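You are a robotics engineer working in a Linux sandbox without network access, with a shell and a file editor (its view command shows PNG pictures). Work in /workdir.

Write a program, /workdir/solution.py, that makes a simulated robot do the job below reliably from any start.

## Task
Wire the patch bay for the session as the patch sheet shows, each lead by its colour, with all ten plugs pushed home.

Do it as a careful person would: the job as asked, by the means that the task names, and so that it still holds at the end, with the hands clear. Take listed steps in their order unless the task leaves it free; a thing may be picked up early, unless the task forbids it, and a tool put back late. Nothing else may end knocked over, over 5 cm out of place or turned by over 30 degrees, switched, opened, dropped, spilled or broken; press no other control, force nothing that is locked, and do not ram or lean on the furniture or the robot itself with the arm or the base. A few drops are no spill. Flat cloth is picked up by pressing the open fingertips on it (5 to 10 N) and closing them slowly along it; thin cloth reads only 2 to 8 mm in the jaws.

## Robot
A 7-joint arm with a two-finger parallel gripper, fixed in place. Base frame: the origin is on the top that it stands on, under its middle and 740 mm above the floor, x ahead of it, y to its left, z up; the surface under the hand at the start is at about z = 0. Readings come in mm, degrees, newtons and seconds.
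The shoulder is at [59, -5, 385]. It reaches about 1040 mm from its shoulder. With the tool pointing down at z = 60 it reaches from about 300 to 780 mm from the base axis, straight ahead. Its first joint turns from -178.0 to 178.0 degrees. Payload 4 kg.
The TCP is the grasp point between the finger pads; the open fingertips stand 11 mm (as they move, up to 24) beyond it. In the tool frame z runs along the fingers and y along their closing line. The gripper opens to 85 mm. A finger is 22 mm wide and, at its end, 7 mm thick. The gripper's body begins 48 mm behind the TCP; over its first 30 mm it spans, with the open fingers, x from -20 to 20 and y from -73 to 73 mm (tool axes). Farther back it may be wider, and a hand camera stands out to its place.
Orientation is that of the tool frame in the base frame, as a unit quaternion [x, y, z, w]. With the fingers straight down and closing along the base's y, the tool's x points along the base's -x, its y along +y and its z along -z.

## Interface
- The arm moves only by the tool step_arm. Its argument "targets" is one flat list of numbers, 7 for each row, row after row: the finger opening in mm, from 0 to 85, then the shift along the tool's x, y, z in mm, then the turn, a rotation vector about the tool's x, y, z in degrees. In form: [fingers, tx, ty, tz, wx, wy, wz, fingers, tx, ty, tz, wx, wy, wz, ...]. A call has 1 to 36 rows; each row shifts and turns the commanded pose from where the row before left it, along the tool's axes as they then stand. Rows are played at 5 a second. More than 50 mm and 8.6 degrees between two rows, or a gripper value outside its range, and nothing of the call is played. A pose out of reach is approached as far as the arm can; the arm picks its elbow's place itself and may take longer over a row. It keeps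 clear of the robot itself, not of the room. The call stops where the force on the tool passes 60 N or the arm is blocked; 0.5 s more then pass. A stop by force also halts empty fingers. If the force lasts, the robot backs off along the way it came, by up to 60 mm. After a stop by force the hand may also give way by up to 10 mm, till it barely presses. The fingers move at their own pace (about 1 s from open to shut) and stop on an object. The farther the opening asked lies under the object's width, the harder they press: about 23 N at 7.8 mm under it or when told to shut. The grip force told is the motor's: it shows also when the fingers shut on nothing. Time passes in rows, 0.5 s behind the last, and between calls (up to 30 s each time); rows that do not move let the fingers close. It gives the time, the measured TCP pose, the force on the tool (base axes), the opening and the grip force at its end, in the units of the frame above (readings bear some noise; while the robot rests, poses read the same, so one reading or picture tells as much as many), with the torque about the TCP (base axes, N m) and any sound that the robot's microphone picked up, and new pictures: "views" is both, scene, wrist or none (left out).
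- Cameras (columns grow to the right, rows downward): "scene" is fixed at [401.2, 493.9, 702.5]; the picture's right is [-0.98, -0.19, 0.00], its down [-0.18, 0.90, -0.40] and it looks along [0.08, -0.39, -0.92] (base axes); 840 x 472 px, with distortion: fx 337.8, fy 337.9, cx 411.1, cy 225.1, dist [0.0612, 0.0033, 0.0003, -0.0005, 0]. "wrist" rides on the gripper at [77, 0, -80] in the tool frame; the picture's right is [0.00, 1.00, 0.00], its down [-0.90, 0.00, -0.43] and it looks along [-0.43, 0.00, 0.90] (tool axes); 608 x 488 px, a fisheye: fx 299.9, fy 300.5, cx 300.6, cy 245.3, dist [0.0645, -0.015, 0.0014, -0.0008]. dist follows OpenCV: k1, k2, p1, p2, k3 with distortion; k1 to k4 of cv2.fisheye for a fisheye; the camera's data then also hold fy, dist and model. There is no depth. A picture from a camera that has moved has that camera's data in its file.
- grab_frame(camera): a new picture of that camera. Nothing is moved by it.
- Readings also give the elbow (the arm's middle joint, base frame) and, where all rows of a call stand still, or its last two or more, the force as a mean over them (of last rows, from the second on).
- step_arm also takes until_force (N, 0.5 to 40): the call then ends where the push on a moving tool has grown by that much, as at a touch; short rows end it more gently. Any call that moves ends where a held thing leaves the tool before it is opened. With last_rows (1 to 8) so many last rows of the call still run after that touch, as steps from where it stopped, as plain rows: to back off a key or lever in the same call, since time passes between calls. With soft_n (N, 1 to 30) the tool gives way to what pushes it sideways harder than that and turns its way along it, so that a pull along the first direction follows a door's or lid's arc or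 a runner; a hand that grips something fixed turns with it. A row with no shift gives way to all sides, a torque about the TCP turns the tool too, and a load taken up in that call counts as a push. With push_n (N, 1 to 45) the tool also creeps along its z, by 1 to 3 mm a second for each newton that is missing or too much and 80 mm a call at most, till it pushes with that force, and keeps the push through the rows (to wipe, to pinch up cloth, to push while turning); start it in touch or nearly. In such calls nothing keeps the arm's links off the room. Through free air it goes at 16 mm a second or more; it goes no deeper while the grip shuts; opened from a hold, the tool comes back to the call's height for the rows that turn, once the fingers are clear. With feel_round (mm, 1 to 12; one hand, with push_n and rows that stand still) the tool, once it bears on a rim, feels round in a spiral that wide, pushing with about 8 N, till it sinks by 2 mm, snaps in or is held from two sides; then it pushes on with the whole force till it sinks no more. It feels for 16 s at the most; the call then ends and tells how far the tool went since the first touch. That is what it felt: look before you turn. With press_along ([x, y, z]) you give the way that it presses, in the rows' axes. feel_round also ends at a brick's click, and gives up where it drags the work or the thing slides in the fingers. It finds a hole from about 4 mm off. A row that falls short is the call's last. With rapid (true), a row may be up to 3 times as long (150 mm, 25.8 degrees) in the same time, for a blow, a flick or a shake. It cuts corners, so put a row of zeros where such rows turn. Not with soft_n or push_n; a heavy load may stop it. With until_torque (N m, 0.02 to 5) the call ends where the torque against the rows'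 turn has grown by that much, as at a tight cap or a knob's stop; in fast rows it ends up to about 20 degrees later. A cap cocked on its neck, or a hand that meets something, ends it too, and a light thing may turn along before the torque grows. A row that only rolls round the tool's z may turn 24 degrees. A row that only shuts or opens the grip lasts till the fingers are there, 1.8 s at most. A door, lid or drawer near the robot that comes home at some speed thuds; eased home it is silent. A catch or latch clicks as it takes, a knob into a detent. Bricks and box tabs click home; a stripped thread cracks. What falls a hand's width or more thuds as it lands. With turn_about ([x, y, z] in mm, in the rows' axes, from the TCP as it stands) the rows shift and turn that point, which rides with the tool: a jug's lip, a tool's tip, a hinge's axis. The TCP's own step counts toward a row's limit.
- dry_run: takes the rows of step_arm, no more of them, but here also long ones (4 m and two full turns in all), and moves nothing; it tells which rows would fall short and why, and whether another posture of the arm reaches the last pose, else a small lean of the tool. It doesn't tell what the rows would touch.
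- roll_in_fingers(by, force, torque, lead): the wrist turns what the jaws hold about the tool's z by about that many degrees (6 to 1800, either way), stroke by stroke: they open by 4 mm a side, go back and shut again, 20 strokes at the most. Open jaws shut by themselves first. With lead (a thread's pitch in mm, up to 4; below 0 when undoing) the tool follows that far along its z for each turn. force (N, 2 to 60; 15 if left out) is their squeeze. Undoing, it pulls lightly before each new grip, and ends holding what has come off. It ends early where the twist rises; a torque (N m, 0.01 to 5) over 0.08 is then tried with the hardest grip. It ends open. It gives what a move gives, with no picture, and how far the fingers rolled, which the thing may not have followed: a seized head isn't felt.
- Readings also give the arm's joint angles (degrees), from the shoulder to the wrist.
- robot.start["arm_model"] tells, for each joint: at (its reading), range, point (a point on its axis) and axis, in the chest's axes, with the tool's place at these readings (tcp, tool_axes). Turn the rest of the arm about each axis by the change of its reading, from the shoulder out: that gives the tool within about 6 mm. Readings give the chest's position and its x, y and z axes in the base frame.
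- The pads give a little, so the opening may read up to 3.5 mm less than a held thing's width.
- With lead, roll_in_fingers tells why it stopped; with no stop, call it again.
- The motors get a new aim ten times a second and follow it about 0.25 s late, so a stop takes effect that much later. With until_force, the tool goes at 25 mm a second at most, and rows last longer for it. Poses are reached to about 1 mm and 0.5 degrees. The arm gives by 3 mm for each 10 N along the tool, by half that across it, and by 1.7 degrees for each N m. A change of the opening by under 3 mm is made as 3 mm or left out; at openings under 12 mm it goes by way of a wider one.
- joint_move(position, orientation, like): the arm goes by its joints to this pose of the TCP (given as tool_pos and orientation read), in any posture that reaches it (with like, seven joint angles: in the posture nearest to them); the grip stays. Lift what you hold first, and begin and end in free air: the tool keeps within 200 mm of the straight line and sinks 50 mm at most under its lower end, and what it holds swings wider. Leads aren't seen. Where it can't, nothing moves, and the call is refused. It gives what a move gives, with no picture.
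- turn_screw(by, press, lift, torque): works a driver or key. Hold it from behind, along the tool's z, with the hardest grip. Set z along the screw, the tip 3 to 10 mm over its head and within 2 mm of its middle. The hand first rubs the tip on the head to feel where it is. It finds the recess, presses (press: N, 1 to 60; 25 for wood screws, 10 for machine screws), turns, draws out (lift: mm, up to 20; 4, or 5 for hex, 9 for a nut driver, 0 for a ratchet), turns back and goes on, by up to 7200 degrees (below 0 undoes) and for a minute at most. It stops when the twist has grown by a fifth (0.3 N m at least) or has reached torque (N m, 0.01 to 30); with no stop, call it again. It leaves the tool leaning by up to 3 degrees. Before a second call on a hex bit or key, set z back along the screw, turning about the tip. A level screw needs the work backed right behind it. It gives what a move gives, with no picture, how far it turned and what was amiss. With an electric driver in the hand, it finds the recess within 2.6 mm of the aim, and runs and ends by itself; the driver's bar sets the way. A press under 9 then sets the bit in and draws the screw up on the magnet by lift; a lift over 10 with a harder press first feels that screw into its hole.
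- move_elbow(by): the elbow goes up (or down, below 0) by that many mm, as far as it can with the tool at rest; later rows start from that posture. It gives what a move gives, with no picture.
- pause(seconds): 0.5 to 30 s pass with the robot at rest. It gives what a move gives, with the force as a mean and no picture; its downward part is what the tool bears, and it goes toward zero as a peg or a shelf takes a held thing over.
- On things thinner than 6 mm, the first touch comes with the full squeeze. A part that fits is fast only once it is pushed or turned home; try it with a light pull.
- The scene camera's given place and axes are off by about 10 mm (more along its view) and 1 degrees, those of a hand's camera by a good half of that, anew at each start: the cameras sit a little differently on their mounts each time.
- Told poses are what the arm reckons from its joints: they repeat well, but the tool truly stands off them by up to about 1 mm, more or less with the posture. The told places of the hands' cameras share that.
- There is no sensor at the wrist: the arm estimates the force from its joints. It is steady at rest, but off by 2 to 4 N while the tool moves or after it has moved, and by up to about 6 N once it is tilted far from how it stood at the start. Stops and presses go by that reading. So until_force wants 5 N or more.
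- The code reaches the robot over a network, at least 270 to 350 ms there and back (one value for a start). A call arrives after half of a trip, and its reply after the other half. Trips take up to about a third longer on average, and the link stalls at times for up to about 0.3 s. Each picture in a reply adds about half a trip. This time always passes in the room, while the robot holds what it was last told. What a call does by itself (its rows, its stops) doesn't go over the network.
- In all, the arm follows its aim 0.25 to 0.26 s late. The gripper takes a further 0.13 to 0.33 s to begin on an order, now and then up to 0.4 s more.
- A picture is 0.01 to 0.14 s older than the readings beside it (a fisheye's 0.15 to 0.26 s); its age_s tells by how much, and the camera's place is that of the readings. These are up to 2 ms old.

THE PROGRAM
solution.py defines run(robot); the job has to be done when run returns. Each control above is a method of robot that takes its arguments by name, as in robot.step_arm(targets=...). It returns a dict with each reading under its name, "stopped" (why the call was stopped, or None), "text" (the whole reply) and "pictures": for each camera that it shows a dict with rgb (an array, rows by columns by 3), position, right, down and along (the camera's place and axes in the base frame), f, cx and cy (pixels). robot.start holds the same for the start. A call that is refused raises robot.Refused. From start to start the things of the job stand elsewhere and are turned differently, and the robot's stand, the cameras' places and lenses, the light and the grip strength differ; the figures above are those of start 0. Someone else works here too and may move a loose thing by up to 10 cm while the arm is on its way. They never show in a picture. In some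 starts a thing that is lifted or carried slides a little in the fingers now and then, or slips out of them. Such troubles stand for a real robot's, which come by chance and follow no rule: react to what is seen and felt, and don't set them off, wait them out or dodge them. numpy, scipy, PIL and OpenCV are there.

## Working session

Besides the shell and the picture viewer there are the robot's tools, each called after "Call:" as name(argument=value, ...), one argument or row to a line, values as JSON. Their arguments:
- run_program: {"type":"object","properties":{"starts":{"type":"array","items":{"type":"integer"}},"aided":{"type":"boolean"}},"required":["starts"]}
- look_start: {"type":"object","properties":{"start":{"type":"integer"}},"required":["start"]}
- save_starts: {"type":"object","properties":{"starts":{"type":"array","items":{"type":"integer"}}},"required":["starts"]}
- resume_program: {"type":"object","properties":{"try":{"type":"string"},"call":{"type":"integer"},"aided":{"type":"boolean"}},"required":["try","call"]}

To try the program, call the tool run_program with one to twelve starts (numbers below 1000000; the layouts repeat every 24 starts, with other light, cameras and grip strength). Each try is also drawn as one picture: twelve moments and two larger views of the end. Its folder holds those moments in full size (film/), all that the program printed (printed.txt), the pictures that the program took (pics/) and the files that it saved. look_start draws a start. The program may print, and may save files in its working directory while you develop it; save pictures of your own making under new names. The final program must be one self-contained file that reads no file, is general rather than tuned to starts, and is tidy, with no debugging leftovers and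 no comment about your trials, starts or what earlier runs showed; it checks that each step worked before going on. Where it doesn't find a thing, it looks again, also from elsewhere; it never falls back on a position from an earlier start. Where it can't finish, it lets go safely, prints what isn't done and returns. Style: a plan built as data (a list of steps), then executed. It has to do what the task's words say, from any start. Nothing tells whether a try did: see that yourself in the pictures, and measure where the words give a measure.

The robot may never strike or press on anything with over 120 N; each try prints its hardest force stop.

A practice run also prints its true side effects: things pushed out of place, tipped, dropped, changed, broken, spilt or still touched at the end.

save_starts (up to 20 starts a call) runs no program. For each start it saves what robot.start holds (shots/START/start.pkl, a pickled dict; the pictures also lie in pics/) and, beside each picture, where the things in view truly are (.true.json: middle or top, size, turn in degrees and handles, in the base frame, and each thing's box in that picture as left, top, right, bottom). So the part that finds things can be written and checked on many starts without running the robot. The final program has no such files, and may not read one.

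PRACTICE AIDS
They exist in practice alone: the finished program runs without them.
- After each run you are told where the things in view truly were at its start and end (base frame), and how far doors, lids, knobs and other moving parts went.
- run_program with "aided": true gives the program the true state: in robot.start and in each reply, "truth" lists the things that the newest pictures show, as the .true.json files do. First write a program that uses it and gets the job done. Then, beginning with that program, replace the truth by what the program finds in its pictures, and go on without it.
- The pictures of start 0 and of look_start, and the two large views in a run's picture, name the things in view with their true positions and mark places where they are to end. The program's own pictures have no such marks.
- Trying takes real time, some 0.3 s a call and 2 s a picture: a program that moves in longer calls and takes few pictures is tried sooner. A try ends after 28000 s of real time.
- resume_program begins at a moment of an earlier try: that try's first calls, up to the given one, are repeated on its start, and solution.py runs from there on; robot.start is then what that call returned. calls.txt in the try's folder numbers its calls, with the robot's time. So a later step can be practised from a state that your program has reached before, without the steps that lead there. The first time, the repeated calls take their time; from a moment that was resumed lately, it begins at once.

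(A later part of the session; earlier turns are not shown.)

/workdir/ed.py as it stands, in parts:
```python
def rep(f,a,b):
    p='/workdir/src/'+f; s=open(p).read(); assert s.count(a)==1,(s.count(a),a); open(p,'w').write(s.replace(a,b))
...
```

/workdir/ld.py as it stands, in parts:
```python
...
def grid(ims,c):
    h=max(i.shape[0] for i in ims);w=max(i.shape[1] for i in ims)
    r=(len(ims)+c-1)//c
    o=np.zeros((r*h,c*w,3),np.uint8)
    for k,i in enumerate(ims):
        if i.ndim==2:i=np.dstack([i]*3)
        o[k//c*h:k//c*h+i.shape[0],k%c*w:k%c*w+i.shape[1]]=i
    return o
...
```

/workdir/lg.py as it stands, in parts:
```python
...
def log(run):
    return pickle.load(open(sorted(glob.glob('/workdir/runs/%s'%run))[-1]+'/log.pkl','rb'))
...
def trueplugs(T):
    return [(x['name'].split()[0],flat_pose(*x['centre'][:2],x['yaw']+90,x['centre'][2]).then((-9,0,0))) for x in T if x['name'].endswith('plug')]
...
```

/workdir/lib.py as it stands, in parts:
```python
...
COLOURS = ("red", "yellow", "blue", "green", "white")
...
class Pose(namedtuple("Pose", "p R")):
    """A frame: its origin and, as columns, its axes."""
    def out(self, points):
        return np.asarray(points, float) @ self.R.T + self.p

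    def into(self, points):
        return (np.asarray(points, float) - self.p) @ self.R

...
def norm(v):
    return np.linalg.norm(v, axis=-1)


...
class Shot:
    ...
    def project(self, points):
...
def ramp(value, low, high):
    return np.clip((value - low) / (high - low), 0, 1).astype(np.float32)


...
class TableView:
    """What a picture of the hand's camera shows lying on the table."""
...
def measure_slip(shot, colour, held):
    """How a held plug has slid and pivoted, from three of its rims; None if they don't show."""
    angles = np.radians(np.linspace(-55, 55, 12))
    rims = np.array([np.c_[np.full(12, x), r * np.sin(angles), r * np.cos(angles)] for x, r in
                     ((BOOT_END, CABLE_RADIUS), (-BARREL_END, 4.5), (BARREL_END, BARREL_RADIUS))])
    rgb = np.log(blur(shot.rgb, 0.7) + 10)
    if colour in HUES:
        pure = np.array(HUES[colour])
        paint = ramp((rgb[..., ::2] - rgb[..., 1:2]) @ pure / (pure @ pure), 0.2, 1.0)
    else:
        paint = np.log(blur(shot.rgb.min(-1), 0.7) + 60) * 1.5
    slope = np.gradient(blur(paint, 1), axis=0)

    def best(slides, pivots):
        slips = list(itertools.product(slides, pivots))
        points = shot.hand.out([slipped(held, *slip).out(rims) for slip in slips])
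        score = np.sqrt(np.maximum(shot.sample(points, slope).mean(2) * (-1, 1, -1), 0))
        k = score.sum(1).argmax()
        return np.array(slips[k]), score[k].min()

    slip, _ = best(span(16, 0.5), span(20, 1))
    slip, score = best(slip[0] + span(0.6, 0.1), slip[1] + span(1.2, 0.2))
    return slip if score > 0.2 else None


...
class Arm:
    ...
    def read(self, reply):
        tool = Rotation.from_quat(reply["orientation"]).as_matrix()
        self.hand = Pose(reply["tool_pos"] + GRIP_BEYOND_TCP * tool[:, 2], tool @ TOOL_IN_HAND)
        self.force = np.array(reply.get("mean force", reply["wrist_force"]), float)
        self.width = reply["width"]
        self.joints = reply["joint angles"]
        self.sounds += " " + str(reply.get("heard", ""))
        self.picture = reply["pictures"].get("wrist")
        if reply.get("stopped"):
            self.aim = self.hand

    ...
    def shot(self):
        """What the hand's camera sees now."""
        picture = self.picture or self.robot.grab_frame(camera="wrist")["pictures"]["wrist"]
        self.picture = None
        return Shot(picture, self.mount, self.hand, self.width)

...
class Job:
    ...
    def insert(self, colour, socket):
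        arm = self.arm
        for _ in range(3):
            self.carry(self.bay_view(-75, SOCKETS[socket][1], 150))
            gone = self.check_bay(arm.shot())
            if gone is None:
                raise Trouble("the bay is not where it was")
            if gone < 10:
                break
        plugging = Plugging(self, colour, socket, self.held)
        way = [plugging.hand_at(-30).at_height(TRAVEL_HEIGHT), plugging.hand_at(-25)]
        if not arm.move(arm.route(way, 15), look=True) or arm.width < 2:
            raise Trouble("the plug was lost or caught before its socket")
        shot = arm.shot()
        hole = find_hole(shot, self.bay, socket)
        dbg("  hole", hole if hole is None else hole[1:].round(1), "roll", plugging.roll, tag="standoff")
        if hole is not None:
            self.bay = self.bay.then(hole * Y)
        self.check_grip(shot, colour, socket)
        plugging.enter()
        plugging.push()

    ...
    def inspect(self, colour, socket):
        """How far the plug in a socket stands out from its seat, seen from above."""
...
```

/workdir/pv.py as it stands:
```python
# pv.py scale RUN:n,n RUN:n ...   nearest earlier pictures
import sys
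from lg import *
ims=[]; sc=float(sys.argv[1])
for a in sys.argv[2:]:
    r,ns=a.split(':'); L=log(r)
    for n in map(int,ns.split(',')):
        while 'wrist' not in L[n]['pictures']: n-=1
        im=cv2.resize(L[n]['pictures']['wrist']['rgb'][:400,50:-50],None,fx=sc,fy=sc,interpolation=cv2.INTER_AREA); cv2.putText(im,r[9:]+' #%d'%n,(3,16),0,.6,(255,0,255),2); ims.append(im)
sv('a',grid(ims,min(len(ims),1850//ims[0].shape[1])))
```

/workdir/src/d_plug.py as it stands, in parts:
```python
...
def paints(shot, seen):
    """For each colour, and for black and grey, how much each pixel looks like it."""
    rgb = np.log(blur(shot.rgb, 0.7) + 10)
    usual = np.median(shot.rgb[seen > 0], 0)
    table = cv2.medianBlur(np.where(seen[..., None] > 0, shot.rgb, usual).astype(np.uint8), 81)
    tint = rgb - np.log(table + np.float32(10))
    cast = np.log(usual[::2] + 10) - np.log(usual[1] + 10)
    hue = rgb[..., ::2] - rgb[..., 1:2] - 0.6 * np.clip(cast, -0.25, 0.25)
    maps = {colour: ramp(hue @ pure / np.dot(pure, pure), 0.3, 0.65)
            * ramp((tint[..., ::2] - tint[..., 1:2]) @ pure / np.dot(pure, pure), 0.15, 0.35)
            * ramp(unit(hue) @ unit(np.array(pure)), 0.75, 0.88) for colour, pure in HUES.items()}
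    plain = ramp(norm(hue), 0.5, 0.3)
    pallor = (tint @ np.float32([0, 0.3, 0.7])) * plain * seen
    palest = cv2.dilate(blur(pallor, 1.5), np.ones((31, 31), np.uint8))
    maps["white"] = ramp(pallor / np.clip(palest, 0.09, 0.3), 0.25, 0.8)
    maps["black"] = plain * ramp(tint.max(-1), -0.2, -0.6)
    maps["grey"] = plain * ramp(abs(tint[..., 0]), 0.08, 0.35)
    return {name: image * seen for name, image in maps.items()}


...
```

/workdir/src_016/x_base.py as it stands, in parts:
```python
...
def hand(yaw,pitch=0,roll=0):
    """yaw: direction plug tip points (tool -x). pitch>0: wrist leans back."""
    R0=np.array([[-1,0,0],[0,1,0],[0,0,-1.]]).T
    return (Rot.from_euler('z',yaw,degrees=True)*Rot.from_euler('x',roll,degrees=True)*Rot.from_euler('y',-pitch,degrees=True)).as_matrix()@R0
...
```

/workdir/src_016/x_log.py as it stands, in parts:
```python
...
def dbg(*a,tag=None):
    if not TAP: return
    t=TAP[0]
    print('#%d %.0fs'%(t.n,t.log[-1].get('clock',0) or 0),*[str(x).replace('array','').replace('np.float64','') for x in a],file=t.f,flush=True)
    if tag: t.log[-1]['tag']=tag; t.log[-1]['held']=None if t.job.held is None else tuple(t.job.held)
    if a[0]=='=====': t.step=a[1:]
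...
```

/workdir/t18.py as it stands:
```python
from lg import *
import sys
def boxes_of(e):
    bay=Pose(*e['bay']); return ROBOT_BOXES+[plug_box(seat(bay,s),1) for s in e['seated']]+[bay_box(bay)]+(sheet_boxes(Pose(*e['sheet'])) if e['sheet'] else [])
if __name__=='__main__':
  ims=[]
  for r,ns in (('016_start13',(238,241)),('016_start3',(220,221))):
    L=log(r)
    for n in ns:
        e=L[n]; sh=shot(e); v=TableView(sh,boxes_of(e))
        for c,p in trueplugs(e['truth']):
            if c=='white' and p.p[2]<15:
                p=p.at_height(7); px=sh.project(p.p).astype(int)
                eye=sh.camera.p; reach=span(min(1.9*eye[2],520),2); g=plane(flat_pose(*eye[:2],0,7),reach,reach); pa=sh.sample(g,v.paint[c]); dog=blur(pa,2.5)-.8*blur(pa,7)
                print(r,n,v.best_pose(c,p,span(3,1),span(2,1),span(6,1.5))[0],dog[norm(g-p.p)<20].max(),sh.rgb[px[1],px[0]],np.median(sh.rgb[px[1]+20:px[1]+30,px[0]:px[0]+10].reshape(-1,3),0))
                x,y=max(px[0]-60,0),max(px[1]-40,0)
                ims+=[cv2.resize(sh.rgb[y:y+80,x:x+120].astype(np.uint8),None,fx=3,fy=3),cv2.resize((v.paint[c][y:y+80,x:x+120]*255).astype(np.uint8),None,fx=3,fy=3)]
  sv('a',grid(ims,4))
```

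```bash
cd /workdir && python3 - <<'E'
from t18 import *
S=pickle.load(open('v/set.pkl','rb')); R=[]
for r,n,e in S[::2]:
    v=TableView(shot(e),boxes_of(e)); R.append(((v.paint['white']>.5).mean(),r,n,e['pictures']['wrist']['rgb'],(v.paint['white']*255).astype(np.uint8)))
R.sort(key=lambda x:-x[0]); ims=[]; seen=set()
for x in R:
    if x[1][4:] in seen: continue
    seen.add(x[1][4:]); print(x[:3]); ims+=[cv2.resize(i,None,fx=.7,fy=.7) for i in x[3:]]
    if len(seen)==4: break
sv('a',grid(ims,4))
E
```

```text
(np.float64(0.07548600625539258), '015_start5', 333)
(np.float64(0.06436044003451251), '016_start0', 199)
(np.float64(0.05213276531492666), '016_start8', 178)
(np.float64(0.05051836173425367), '016_start23', 10)
```

View /workdir/v/a.png

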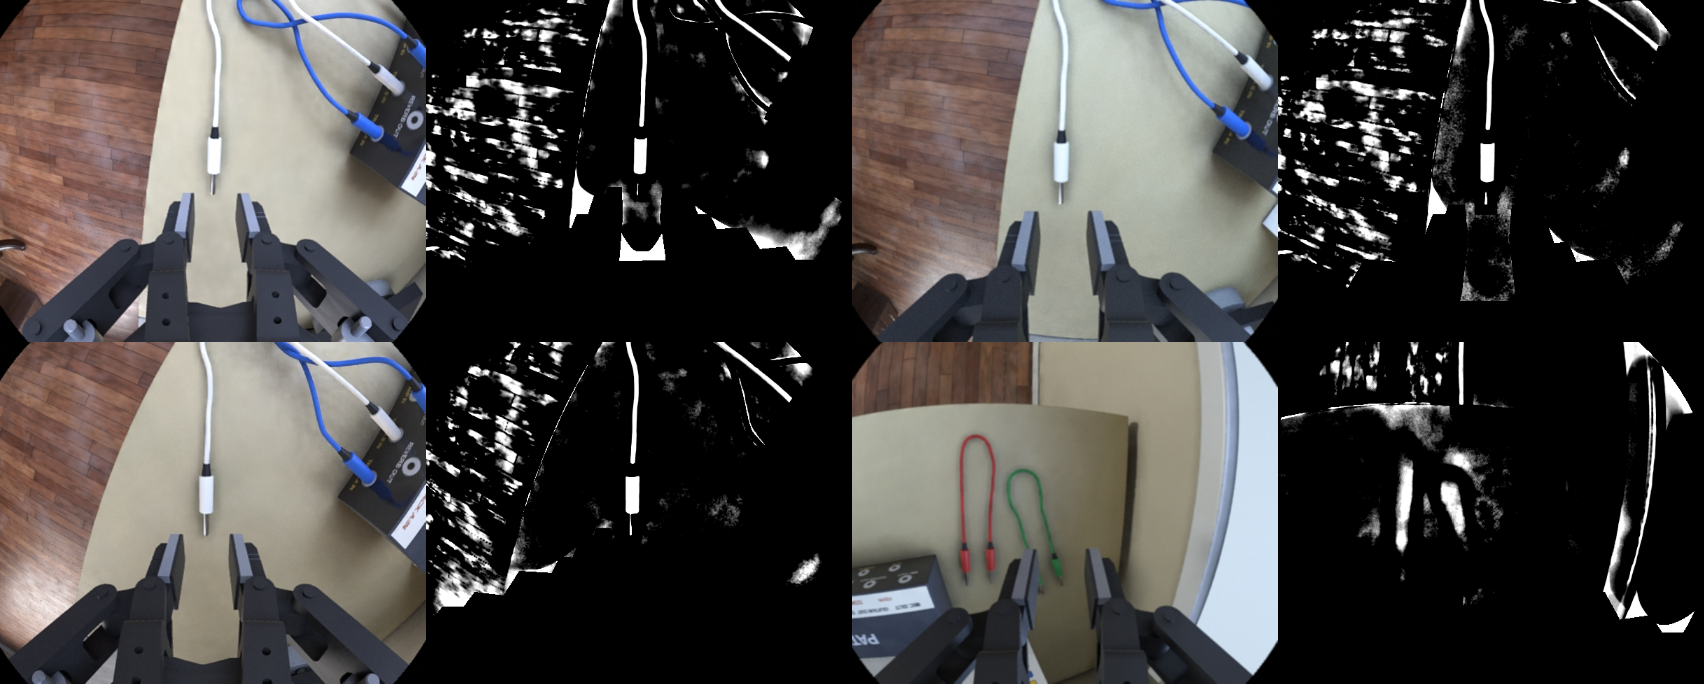

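```bash
cd /workdir && python3 - <<'E'
from ed import *
rep('d_plug.py','''    maps["white"] = ramp(pallor / np.clip(palest, 0.09, 0.3), 0.25, 0.8)
''','''    faintest = np.clip(0.5 * np.log(265 / (table[..., 2] + 10.0)), 0.09, 0.22)    # less in a glare
    maps["white"] = ramp(pallor / np.clip(palest, faintest, 0.3), 0.25, 0.8)
''')
E
./mk.sh src/x_log.py; python3 t19.py white; python3 sm.py 016_start0 40:112 | grep -v 'push\|enter\|hole\|slip\| bay' | cut -c1-140; python3 pv.py 0.72 016_start0:41,49,54,66,67,81,82,95,96,104
```

```text
229 145 [1.2 2.7]
miss 3 [(015.0,12),(016.0,12),(016.13,246)]
false 0 []
40 gap 0.9996573249755681
40 ===== green (out,1)
40 choose [((-5,365,5),(150,s110/18[27,0])),((-2,326,6),(132,s90/26[18,5]))]
41 choose [((-1,325,6),(178,s110/18[18,0])),((-5,364,5),(150,s110/18[27,0]))]
42 choose [((-4,365,5),(150,s110/18[27,0])),((-1,326,6),(183,s110/18[18,0]))]
46 grip s110/18[27,0] short -1.1 w 6.4 [-36.2 -0. -3.3] [-2. 2. 2.]
46 park (-70,240,0) 2
50 choose [((-70,240,0),(18,s0/26[12,0]))]
51 choose [((-62,251,-24),(47,s0/26[12,5])),((-39,315,7),(218,s90/20[15,14]))]
55 grip s0/26[12,5] short 0.8 w 13.6 [ 5.2 0. -3.4] [-2. 1. 0.]
66 gap 0.49999999999999556
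66 ===== green (in,2)
66 choose [((-38,137,40),None)]
68 choose [((-38,137,39),(166,s166/17[0,0]))]
69 choose [((-38,137,42),(267,s142/17[0,0]))]
72 grip s142/17[0,0] short 5.2 w 6.0 [70. 2.9 -5.9] [-1. -2. 6.]
72 park (-50,225,20) None
73 STOP stopped in row 6: the force on the tool changed by as much as was aske [650.9,302.6,102.8] [0.4,-1.1,-7.0]
74 STOP stopped in row 4: the force on the tool changed by as much as was aske [646.4,302.8,126.9] [-0.6,-1.4,-8.4]
75 STOP stopped in row 4: the force on the tool changed by as much as was aske [648.6,312.4,121.1] [-0.3,-2.4,-5.3]
75 TROUBLE the lead is caught
77 STOP stopped in row 21: the force on the tool changed by as much as was ask [652.6,305.6,38.2] [-2.8,1.5,2.2]
81 ===== green (in,2)
81 choose [((-35,138,41),None)]
82 choose [((-28,170,45),(249,s148/17[0,-5]))]
83 choose [((-28,170,45),(248,s154/17[0,0]))]
86 grip s154/17[0,0] short 3.5 w 7.6 [95.7 3.5 -3.7] [-2. -2. 6.]
86 park (-50,225,20) None
87 STOP stopped in row 2: the held thing left the tool; the commanded pose is [660.7,311.9,49.2] [-0.3,2.4,-2.1]
88 STOP stopped in row 3: the force on the tool changed by as much as was aske [661.1,306.4,81.1] [0.0,0.0,-5.7]
89 STOP stopped in row 2: the force on the tool changed by as much as was aske [660.4,302.2,88.9] [-0.1,-1.6,-9.1]
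89 TROUBLE the lead is caught
91 STOP stopped in row 13: the force on the tool changed by as much as was ask [662.5,313.9,47.2] [-1.8,-2.0,2.2]
95 ===== green (in,2)
95 choose [((-32,171,45),(98,s50/26[-12,-15]))]
96 choose [((-33,173,48),(98,s50/26[-12,-15]))]
100 grip s50/26[-12,-15] short -0.4 w 14.0 [ 3.4 0. -8.4] [-1. 1. 4.]
100 park (-50,225,20) 2
104 choose [((-50,225,20),(9,s0/26[6,0]))]
105 choose [((-62,215,63),(10,s0/26[0,-10]))]
106 choose [((-61,216,63),(10,s0/26[0,-10]))]
108 grip s0/26[0,-10] short 0.1 w 13.6 [ 4. 0. -2.8] [-1. 2. -2.]
```

View /workdir/v/a.png

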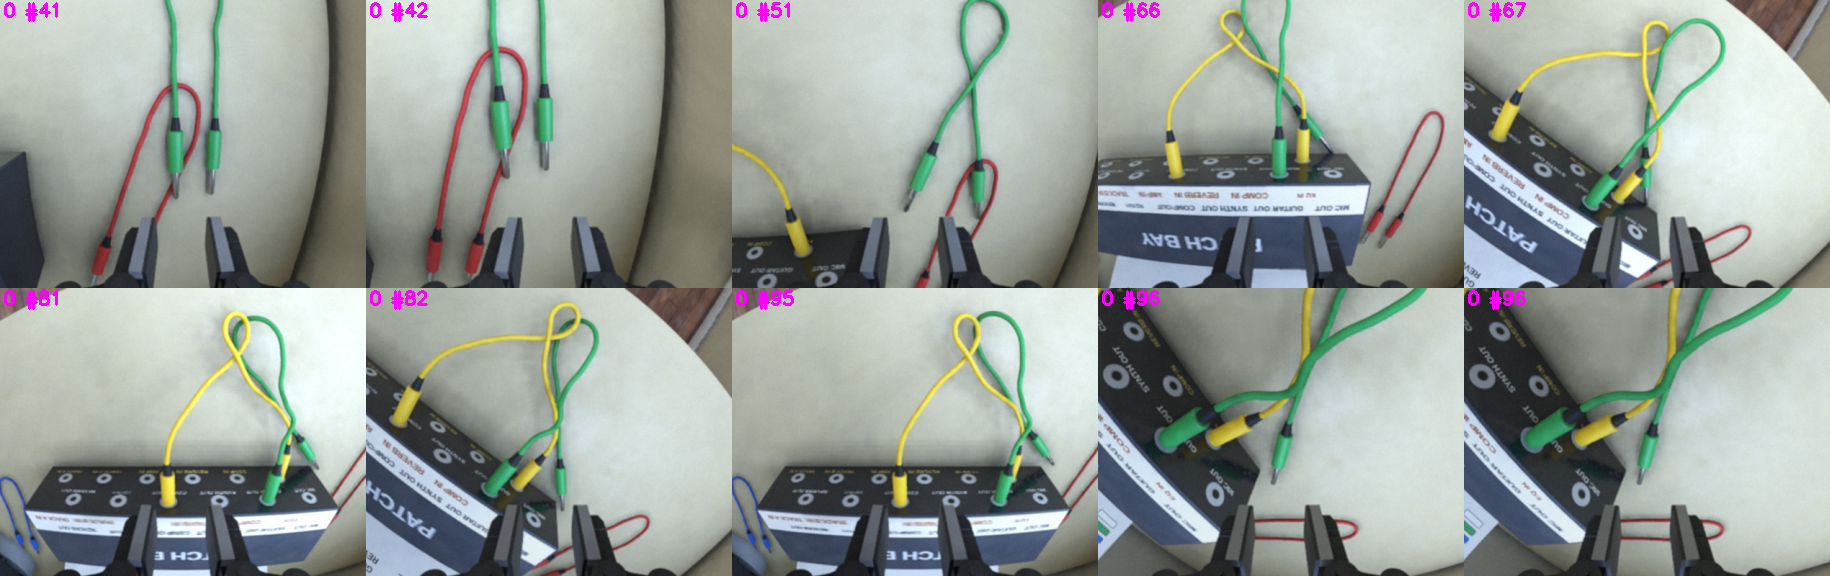

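```bash
cd /workdir && cat > d.sh <<'E'
#!/bin/bash
python3 sm.py $1 $2 | grep -v 'push\|enter\|hole\| slip\| bay\| gap' | sed 's/STOP stopped in row \([0-9]*\): the force on the tool changed[^[]*\[[^]]*\]/S\1/; s/choose //' | cut -c1-130
E
chmod +x d.sh; ./d.sh 016_start23 40:165; python3 pv.py 0.72 016_start23:41,72,82,93,101,111,121,131,141,157
```

```text
40 ===== red (out,0)
40 [((20,235,-9),None),((26,277,-8),None)]
41 [((20,235,-9),None),((26,277,-9),None)]
42 [((19,233,-9),None),((25,274,-9),None)]
43 [((20,234,-9),None),((25,275,-9),None)]
44 [((18,232,-9),None),((24,273,-9),None)]
45 [((20,235,-9),None),((26,276,-9),(174,s90/26[3,20]))]
46 [((25,275,-9),None),((19,234,-9),None)]
47 [((26,276,-9),None),((20,234,-9),None)]
48 [((25,274,-9),None),((19,234,-9),None)]
50 [((22,273,-9),None),((15,233,-8),None)]
51 [((19,234,-9),None),((25,277,-9),None)]
52 [((20,234,-9),None),((26,275,-9),None)]
53 [((19,234,-9),None),((25,275,-9),None)]
55 [((22,273,-9),None)]
56 [((19,234,-9),None),((25,276,-9),(170,s90/26[3,20]))]
57 [((25,275,-9),None),((19,234,-9),None)]
58 [((20,233,-9),None),((26,275,-9),None)]
59 [((20,234,-9),None),((26,275,-9),None)]
62 [((20,234,-9),None),((25,275,-9),None)]
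63 [((25,275,-9),None),((19,233,-9),None)]
65 [((22,274,-9),None),((16,234,-8),None)]
66 [((20,234,-9),None),((26,276,-9),None)]
67 [((19,236,-9),None)]
68 [((19,234,-9),None),((25,275,-9),None)]
68 TROUBLE no loose red plug was found within reach
70 ===== red (out,0)
70 [((23,234,-9),None),((28,275,-10),(180,s90/26[0,25]))]
71 [((28,276,-10),(205,s90/20[0,25])),((22,235,-8),None)]
75 grip s90/20[0,25] short 1.2 w 13.9 [-8.8 0. -9.2] [-2. 0. 1.]
75 park (-150,180,0) None
79 [((-150,180,0),(18,s0/26[12,0]))]
80 [((-145,205,29),(120,s0/20[15,0])),((-148,179,0),(124,s110/18[9,0]))]
81 [((-145,206,28),(132,s110/18[15,0])),((-149,180,-1),(124,s110/18[9,0]))]
85 grip s110/18[9,0] short 1.0 w 6.3 [-37. -0. -2.2] [-3. 2. -2.]
85 park (-120,180,0) 2
89 [((-120,180,0),(14,s0/26[9,0]))]
90 [((-131,207,33),(132,s110/18[15,0])),((-119,180,0),(93,s0/26[9,0]))]
91 S22 [0.0,0.1,1.9]
92 grip s0/26[9,0] short 4.7 w 13.5 [ 4.7 0. -7.7] [ 1. -0. 1.]
92 park (-70,180,0) 2
96 [((-70,180,0),(9,s0/26[6,0]))]
97 [((-70,180,0),(146,s90/26[6,-5])),((-84,213,38),(134,s110/18[9,-10]))]
101 grip s90/26[6,-5] short 0.8 w 13.5 [-9.5 -0. -1.2] [-1. 0. 1.]
101 park (-70,180,0) 2
105 [((-70,180,0),(9,s0/26[6,0]))]
106 [((-84,213,36),(134,s110/18[9,-10])),((-71,179,0),(146,s0/26[6,0]))]
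108 grip s0/26[6,0] short 0.5 w 13.5 [ 5.7 -0. -2.6] [-2. 1. 1.]
120 ===== red (in,1)
120 [((-52,214,55),(144,s90/26[-10,-25]))]
121 [((-50,216,54),(144,s90/26[-10,-25]))]
125 grip s90/26[-10,-25] short 0.5 w 13.9 [-9.2 0. -2.4] [-2. 1. 2.]
125 park (-70,210,0) None
129 [((-70,210,0),(14,s0/26[9,0]))]
130 [((-54,229,42),(150,s130/17[0,-20]))]
131 [((-54,229,42),(150,s130/17[3,-15]))]
136 grip s130/17[3,-15] short 0.7 w 4.0 [ 48.5 -2.3 -15.5] [-1. 2. 2.]
136 park (-70,210,0) 2
140 [((-70,210,0),(14,s0/26[9,0]))]
141 [((-78,246,51),(28,s0/26[15,-5]))]
142 [((-78,246,51),(28,s0/26[15,-5]))]
146 grip s0/26[15,-5] short 0.9 w 13.9 [ 4.9 0. -4.4] [-1. -0. 1.]
149 TROUBLE the plug sits badly in the fingers
149 park (-70,210,0) None
155 ===== red (in,1)
155 [((-68,211,0),(14,s0/26[9,0]))]
158 [((-36,139,-7),(154,s130/17[0,0]))]
159 [((-34,138,-7),(153,s130/17[0,0]))]
164 grip s130/17[0,0] short 0.6 w 5.0 [49.2 -0.9 -0.4] [-0. 2. 1.]
164 park (-70,210,0) None
165 S4 [-2.0,1.1,-3.3]
```

View /workdir/v/a.png

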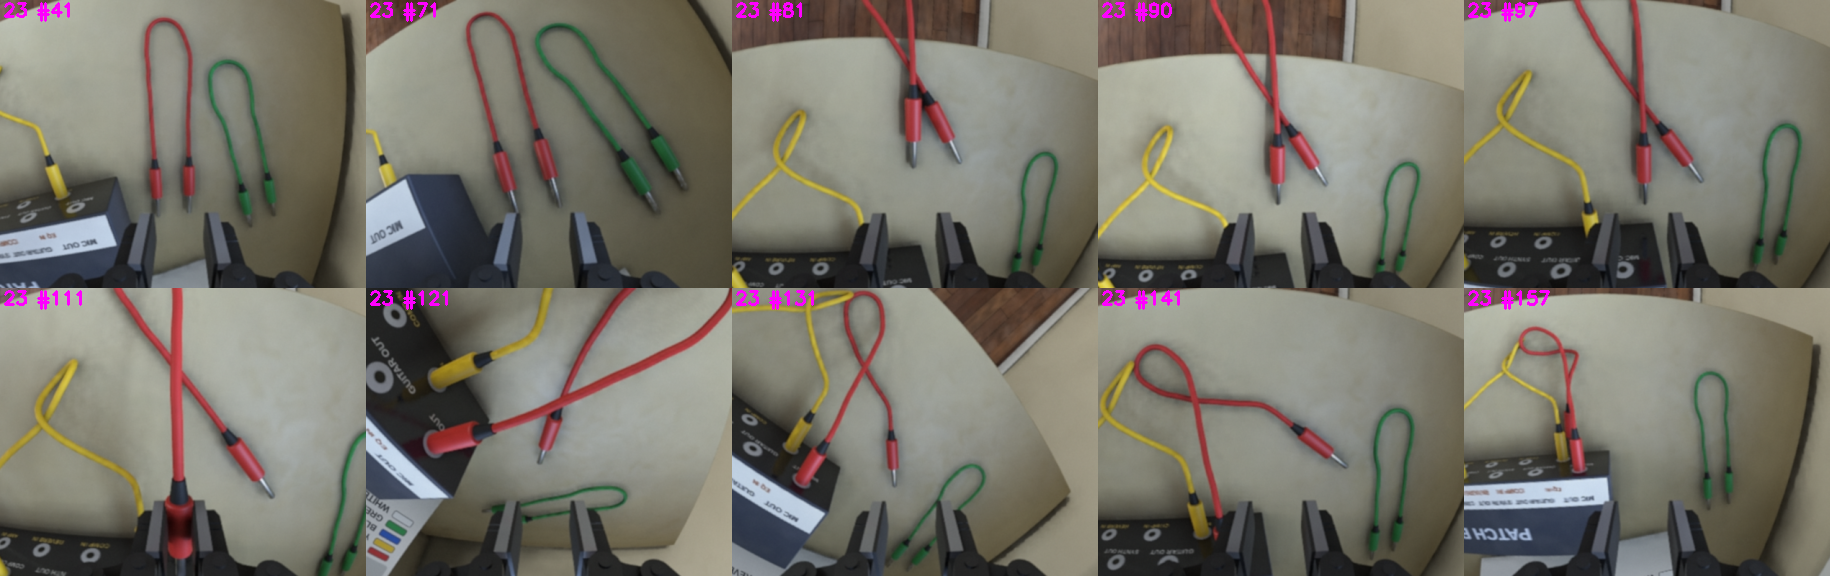

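```bash
cd /workdir && ./d.sh 016_start13 100:172 | cut -c1-80 | tr '\n' ';'; echo; ./d.sh 016_start17 38:72 | tr '\n' ';'; echo; ./d.sh 016_start3 38:60 | tr '\n' ';'; echo;  ./d.sh 016_start14 67:92 | tr '\n' ';'; python3 pv.py 0.72 016_start13:101,112,121,131,143 016_start17:42,57,66 016_start3:54 016_start14:79
```

```text
100 ===== green (in,2);100 [((-142,254,71),(93,s50/26[13,-24]))];101 [((-142,256,72),(89,s50/26[7,-30]))];105 grip s50/26[7,-30] short -0.1 w 13.6 [ 3.3 0. -9.1] [ 0. -2. -0.];105 park (-70,210,0) 2;109 [((-70,210,0),(18,s0/26[12,0]))];110 [((-79,221,44),(94,s50/26[10,-30]))];111 [((-78,222,44),(94,s50/26[10,-30]))];113 grip s50/26[10,-30] short 2.8 w 13.6 [ 3.6 0. -13. ] [ 1. -1. 2.];113 park (-70,210,0) 2;117 [((-70,210,0),(18,s0/26[12,0]))];118 [((-75,220,40),(155,s50/26[0,-45]))];119 [((-72,222,41),(176,s142/17[3,-15]))];124 grip s142/17[3,-15] short 0.3 w 4.0 [ 70.9 -3.8 -22.7] [-1. -0. 3.];124 park (-70,210,0) None;128 [((-70,210,0),(18,s0/26[12,0]))];129 [((-100,255,56),(88,s50/26[15,-14]))];130 [((-101,255,56),(88,s50/26[15,-14]))];134 grip s50/26[15,-14] short 0.7 w 13.6 [ 4.4 -0. -7.4] [ 0. -2. 1.];134 park (-70,210,0) 2;138 [((-70,210,0),(18,s0/26[12,0]))];139 [((-73,216,38),(148,s50/26[15,-14]))];140 S23 [3.1,-2.6,1.5];140 short s50/26[15,-14] 13.9;140 TROUBLE the fingers landed on something beside the plug;142 ===== green (in,2);142 [((-72,216,38),(200,s50/26[0,-45]))];143 [((-68,220,38),(182,s148/17[3,-15]))];144 [((-73,217,38),(182,s148/17[3,-15]))];149 grip s148/17[3,-15] short 0.1 w 4.0 [ 81.5 -6.7 -26. ] [-3. -1. 2.];149 park (-70,210,0) None;153 [((-70,210,0),(63,s0/26[12,0]))];154 [((-113,240,56),(82,s50/26[18,-5]))];155 [((-113,239,56),(82,s50/26[18,-5]))];159 grip s50/26[18,-5] short -0.3 w 14.0 [ 5. 0. -5.9] [ 1. -1. 1.];159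 park (-70,210,0) None;163 [((-70,210,0),(63,s0/26[12,0]))];164 [((-68,216,35),(160,s50/26[4,-45]))];165 [((-65,218,35),(245,s154/17[3,-15]))];170 grip s154/17[3,-15] short 0.2 w 4.0 [ 92.6 -12.7 -28.4] [-2. -1. 3.];170 park (-70,210,0) None;
42 ===== red (out,0);42 [((115,280,20),(14,s0/26[9,0]))];43 [((114,280,20),(47,s0/20[9,0])),((128,241,20),(114,s110/18[3,0]))];45 grip s0/20[9,0] short -0.4 w 13.4 [ 4.5 0. -2.4] [-3. 0. 1.];56 ===== red (in,1);56 [((128,241,20),(0,s0/26[0,0]))];57 [((136,221,13),(20,s0/26[-3,5]))];59 grip s0/26[-3,5] short -1.0 w 13.4 [ 6. -0. -0.7] [-1. 0. 2.];60 S3 [0.0,3.9,-1.5];61 S2 [1.8,2.8,0.5];61 TROUBLE the lead is caught;67 ===== red (in,1);67 [((145,224,13),(0,s0/26[0,0]))];68 [((145,224,13),(0,s0/26[0,0]))];70 grip s0/26[0,0] short -0.8 w 13.4 [4.6 0. 0.2] [-1. 1. 1.];
38 ===== red (out,0);38 [((-28,222,14),(10,s0/26[3,-5])),((-38,262,14),(14,s0/26[9,0]))];39 [((-26,223,14),(84,s0/20[3,-5])),((-37,263,14),(24,s0/20[9,0]))];40 [((-37,263,14),(24,s0/20[9,0])),((-27,222,14),(82,s0/20[3,-5]))];42 grip s0/20[9,0] short 1.0 w 13.7 [ 4.8 0. -3.7] [-2. 1. 1.];53 ===== red (in,1);53 [((-35,205,46),(168,s110/18[9,10]))];54 [((-35,204,45),(148,s136/17[0,-10]))];55 [((-34,205,46),(160,s160/17[0,0]))];60 grip s160/17[0,0] short 0.1 w 3.6 [107.9 9.9 0. ] [-0. -0. 1.];60 park (-50,240,20) None;
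67 ===== green (out,1);67 [((19,359,3),(146,s110/18[24,0])),((17,400,2),(160,s110/18[33,0]))];68 [((20,359,1),(147,s110/18[24,0])),((17,401,2),(161,s110/18[33,0]))];72 grip s110/18[24,0] short 0.4 w 6.5 [-37.9 0. -3.9] [-0. -1. 0.];72 park (-70,240,0) 2;73 STOP stopped in row 1: the held thing left the tool; the commanded pose is [748.4,-485.0,29.0] [1.5,-0.3,-1.4];78 ===== green (out,1);78 [((-69,232,0),(14,s0/26[9,0]))];79 [((20,366,4),(216,s110/18[27,0])),((17,401,4),(183,s110/18[33,0]))];80 [((21,365,1),(202,s110/18[27,0])),((18,402,2),(166,s110/18[33,0]))];84 grip s110/18[33,0] short 1.2 w 0.0 [-38. -0. -5.7] [-0. 2. -0.];86 TROUBLE the fingers did not close on the plug alone;88 ===== green (out,1);88 [((21,365,1),(196,s110/18[27,0])),((18,402,2),(204,s110/18[33,0]))];89 [((22,364,2),(196,s110/18[27,0])),((19,404,4),(214,s110/18[33,0]))];
```

View /workdir/v/a.png

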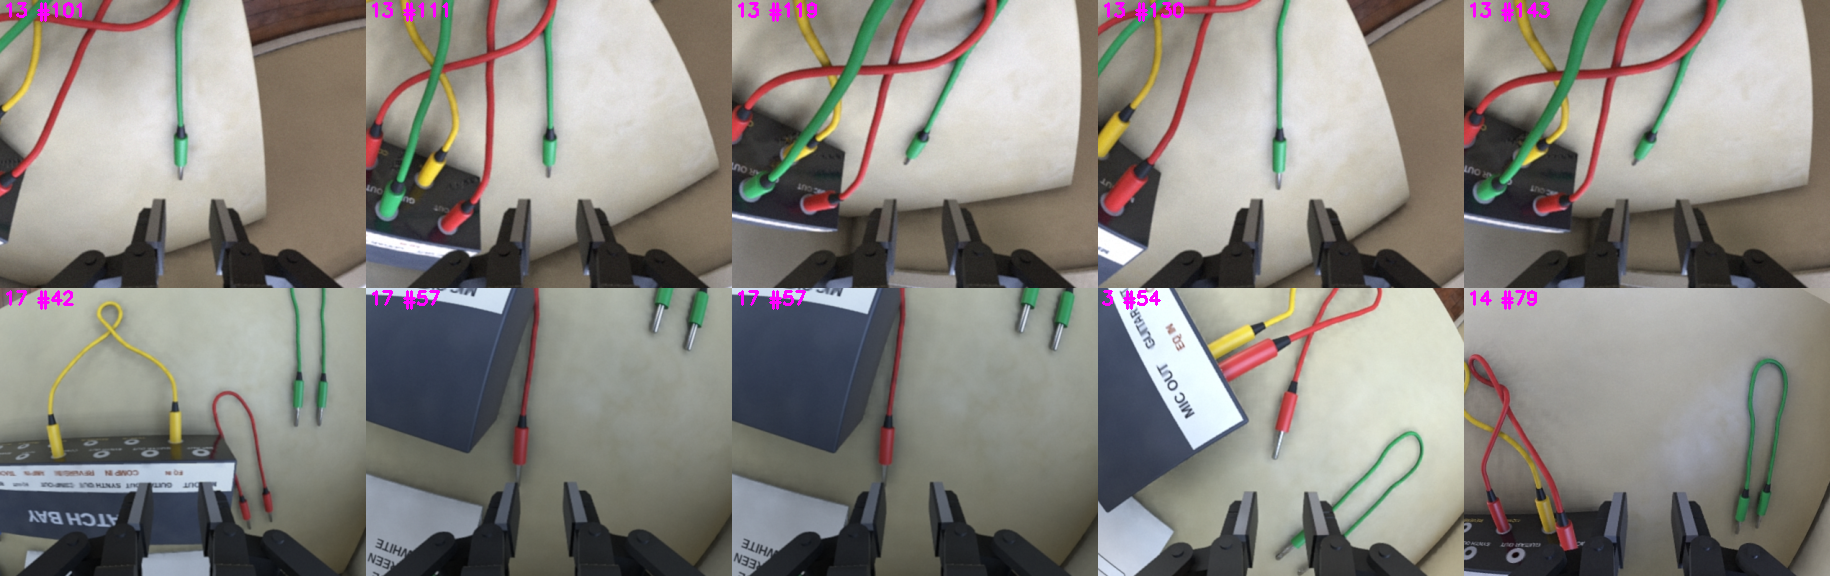

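```bash
cd /workdir && cat > sg.py <<'E'
import glob,re,sys
import numpy as np
N=0
for d in sorted(glob.glob('runs/'+sys.argv[1])):
    g=''
    for l in open(d+'/dbg.txt'):
        if '=====' in l: st=re.sub(r"[^\w ]",'',l.split('=====')[1]).strip()
        if ' grip ' in l: g=l.split('grip')[1].strip()
        if ' slip ' in l:
            N+=1; s=l.split('slip')[1].strip(); v=[float(x) for x in re.findall(r'-?\d+\.?\d*',s)]
            if not v or abs(v[0])>3.5 or abs(v[1])>5: print(d[5:],l.split()[0],st,re.sub(' +',' ',g),'SLIP',s)
print(N)
E
python3 sg.py '016*'; python3 - <<'E'
from t18 import *
ims=[]
for r,n in (('016_start3',39),('016_start17',43),('016_start0',51),('016_start11',40)):
    e=log(r)[n]; v=TableView(shot(e),boxes_of(e)); im=e['pictures']['wrist']['rgb'].copy()
    ims+=[cv2.resize(i[:380,100:500],None,fx=.55,fy=.55) for i in (im,(v.leads*255).astype(np.uint8))]
sv('a',grid(ims,8))
E
```

```text
016_start14 #151 blue out 4 s0/26[9, 0] short -0.5 w 13.9 [ 5.8 0. -2.8] [-0. 1. -1.] SLIP None
016_start14 #163 blue out 4 s0/26[0, -5] short 0.9 w 13.6 [ 2.9 0. -2.7] [-0. 1. -0.] SLIP [ 2.1 -7. ]
016_start23 #149 red in 1 s0/26[15, -5] short 0.9 w 13.9 [ 4.9 0. -4.4] [-1. -0. 1.] SLIP None
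121
```

View /workdir/v/a.png

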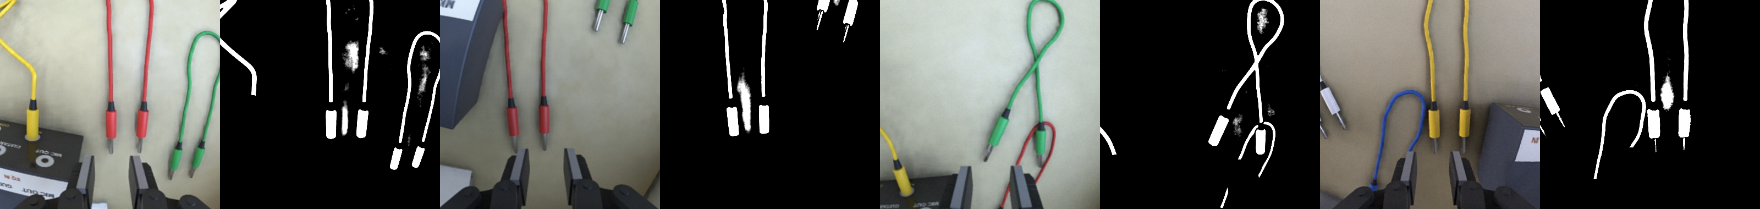

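```bash
cd /workdir && python3 - <<'E'
from t18 import *
ims=[]
for r,n in (('016_start14',151),('016_start14',163),('016_start23',149)):
    e=log(r)[n]; sh=shot(e); im=e['pictures']['wrist']['rgb'].copy(); held=Pose(*e['held'])
    for x in (-31,-19,19,49): cv2.circle(im,tuple(sh.project(sh.hand.out(held.out((x,0,7 if abs(x)==19 else 3)))).astype(int).tolist()),2,(255,0,255),-1)
    for c,p in trueplugs(e['truth']):
        if c==e['step'][0] and norm(p.p-sh.hand.p)<30: print(r,n,sh.hand.into(p.p).round(1),held.p.round(1))
    ims.append(cv2.resize(im[120:380,200:400],None,fx=1.6,fy=1.6))
sv('a',grid(ims,3))
E
```

```text
016_start14 151 [ 4.9  0.7 -2.5] [ 5.8  0.  -2.8]
016_start14 163 [ 0.3 -4.  -0.5] [ 2.9  0.  -2.7]
016_start23 149 [ 5.2  0.3 -4.5] [ 4.9  0.  -4.4]
```

View /workdir/v/a.png

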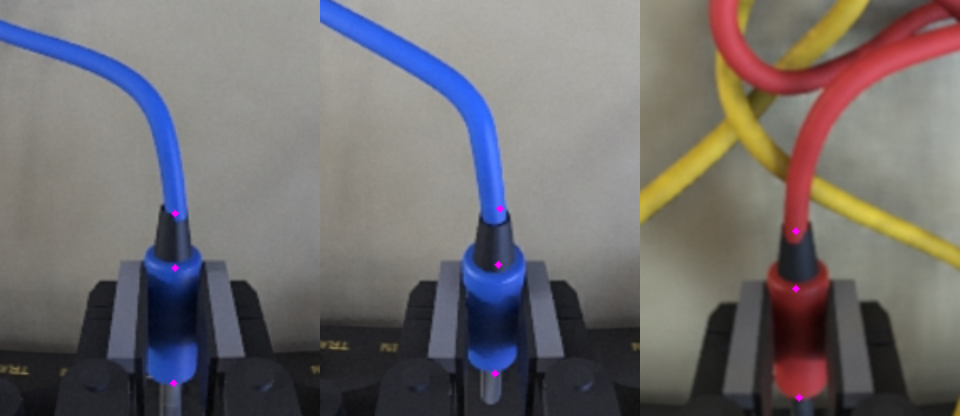

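```bash
cd /workdir && cat > t20.py <<'E'
from t18 import *
import os,inspect,lib
if not os.path.exists('v/so.pkl'):
    S=[]
    for d in sorted(glob.glob('runs/01[456]*')):
        S+=[(d[5:],n,{k:e[k] for k in ('pictures','tool_pos','orientation','width','mount','held','step','truth')}) for n,e in enumerate(log(d[5:])) if e.get('tag')=='standoff']
    pickle.dump(S,open('v/so.pkl','wb'))
S=pickle.load(open('v/so.pkl','rb'))
src=inspect.getsource(measure_slip).replace('score[k].min()','score[k]'); src=src[:src.rindex('    return slip')]+'    return slip,score\n'
exec(src)
R=[]
for r,n,e in S:
    sh=shot(e); held=Pose(*e['held']); slip,sc=measure_slip(sh,e['step'][0],held)
    t=[sh.hand.into(p.p) for c,p in trueplugs(e['truth']) if c==e['step'][0] and norm(p.p-sh.hand.p)<40]
    R.append((sc.min(),r,n,e['step'][0],slip.round(1),sc.round(2),(t[0]-held.p).round(1) if t else None))
R.sort(key=lambda x:x[0])
for x in R[:16]: print(*x[1:])
for c in COLOURS: print(c,np.percentile([x[5] for x in R if x[3]==c],(10,50),axis=0).round(2).tolist())
print(len(R)); 
for x in R:
    if abs(x[4][0])>3.5 or abs(x[4][1])>5: print('big',*x[1:])
E
python3 t20.py
```

```text
015_start22 105 green [-16.6  21. ] [0.07 0.49 0.  ] [-5.9 -0.2  1.2]
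015_start14 255 blue [  7.9 -21.2] [0.37 0.29 0.01] [-0.8  6.  -5.4]
015_start14 269 blue [15.1 19.2] [0.39 0.18 0.08] [ -2.6   7.  -10.8]
015_start22 268 white [-0.5  0.6] [0.1  0.52 0.51] [-1.2  0.7 -0.1]
016_start14 151 blue [0.2 0.4] [0.2  0.41 0.43] [-0.9  0.7  0.3]
016_start23 149 red [0.5 0.4] [0.2  0.46 0.44] [ 0.3  0.3 -0.1]
016_start0 144 red [-0.2 -1.6] [0.2  0.44 0.44] [-0.7  0.3 -1.1]
015_start14 209 blue [-0.4  1.4] [0.28 0.4  0.4 ] [-1.5  0.3  0.5]
016_start14 121 green [1.4 0.6] [0.29 0.4  0.34] [ 1.1  0.3 -0.2]
015_start14 87 red [0.7 0.2] [0.29 0.48 0.41] [18.7  0.5 -1.1]
016_start8 70 red [-0.1 -0. ] [0.32 0.47 0.47] [17.7  0.6 -1.3]
016_start14 59 red [ 1. -0.] [0.32 0.47 0.4 ] [ 0.2 -0.1  0.4]
014_start17 79 blue [0.8 0.8] [0.34 0.33 0.35] [0.7 0.1 0.2]
016_start3 30 yellow [-0.1 -0. ] [0.33 0.47 0.49] [-0.3  0.4  0.5]
014_start0 227 white [-2.3 -8.2] [0.55 0.53 0.34] [-1.9 -0.3 -2.7]
014_start0 248 white [-1.6 -5.8] [0.55 0.52 0.34] [-1.6 -0.  -1.7]
red [[0.36, 0.43, 0.41], [0.46, 0.47, 0.45]]
yellow [[0.39, 0.43, 0.38], [0.46, 0.48, 0.45]]
blue [[0.35, 0.37, 0.39], [0.41, 0.4, 0.43]]
green [[0.38, 0.42, 0.39], [0.45, 0.46, 0.45]]
white [[0.47, 0.46, 0.41], [0.56, 0.52, 0.5]]
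251
big 015_start22 105 green [-16.6  21. ] [0.07 0.49 0.  ] [-5.9 -0.2  1.2]
big 015_start14 255 blue [  7.9 -21.2] [0.37 0.29 0.01] [-0.8  6.  -5.4]
big 015_start14 269 blue [15.1 19.2] [0.39 0.18 0.08] [ -2.6   7.  -10.8]
big 014_start0 227 white [-2.3 -8.2] [0.55 0.53 0.34] [-1.9 -0.3 -2.7]
big 014_start0 248 white [-1.6 -5.8] [0.55 0.52 0.34] [-1.6 -0.  -1.7]
big 015_start14 539 green [ 2.3 -6.6] [0.44 0.46 0.35] [-3.   1.1  3. ]
big 016_start14 163 blue [ 2.1 -7. ] [0.35 0.4  0.42] [-2.6 -4.   2.3]
big 015_start8 113 red [  4.9 -10.8] [0.39 0.48 0.48] [11.9 -4.2  7.3]
big 015_start22 251 blue [-0.8 -6.4] [0.4  0.42 0.44] [-3.7  0.5  1.6]
big 015_start14 414 white [-0.1  7.4] [0.54 0.62 0.41] [-2.3  0.9  3.6]
big 014_start9 323 white [ -3.4 -14.8] [0.58 0.57 0.44] [-3.2  2.2 -3.3]
big 014_start9 192 white [ -2.9 -12.2] [0.6  0.55 0.44] [-2.6  1.7 -3.6]
big 015_start8 17 yellow [-0.  6.] [0.45 0.49 0.46] [ 0.3 -0.4  0.1]
big 015_start7 90 red [ 4.1 -7. ] [0.49 0.5  0.47] [-3.   1.5  4. ]
big 014_start9 279 white [ -2.9 -11.2] [0.59 0.55 0.48] [-2.5  1.  -3.6]
big 014_start9 257 white [ -2.7 -11.4] [0.59 0.55 0.49] [-1.6  1.1 -3.4]
big 014_start9 214 white [ -1.9 -10. ] [0.58 0.55 0.49] [-1.9  1.2 -3.1]
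big 014_start0 285 white [-1.6 -6.2] [0.56 0.54 0.51] [-1.7  0.3 -1.6]
big 014_start9 301 white [ -2.4 -10.8] [0.6  0.57 0.51] [-2.2  1.1 -2.4]
big 014_start0 263 white [-2.  -8.2] [0.56 0.53 0.51] [-1.7  0.6 -2.3]
big 014_start9 170 white [-2.5 -9.4] [0.6  0.56 0.52] [-2.2  1.6 -2.4]
```

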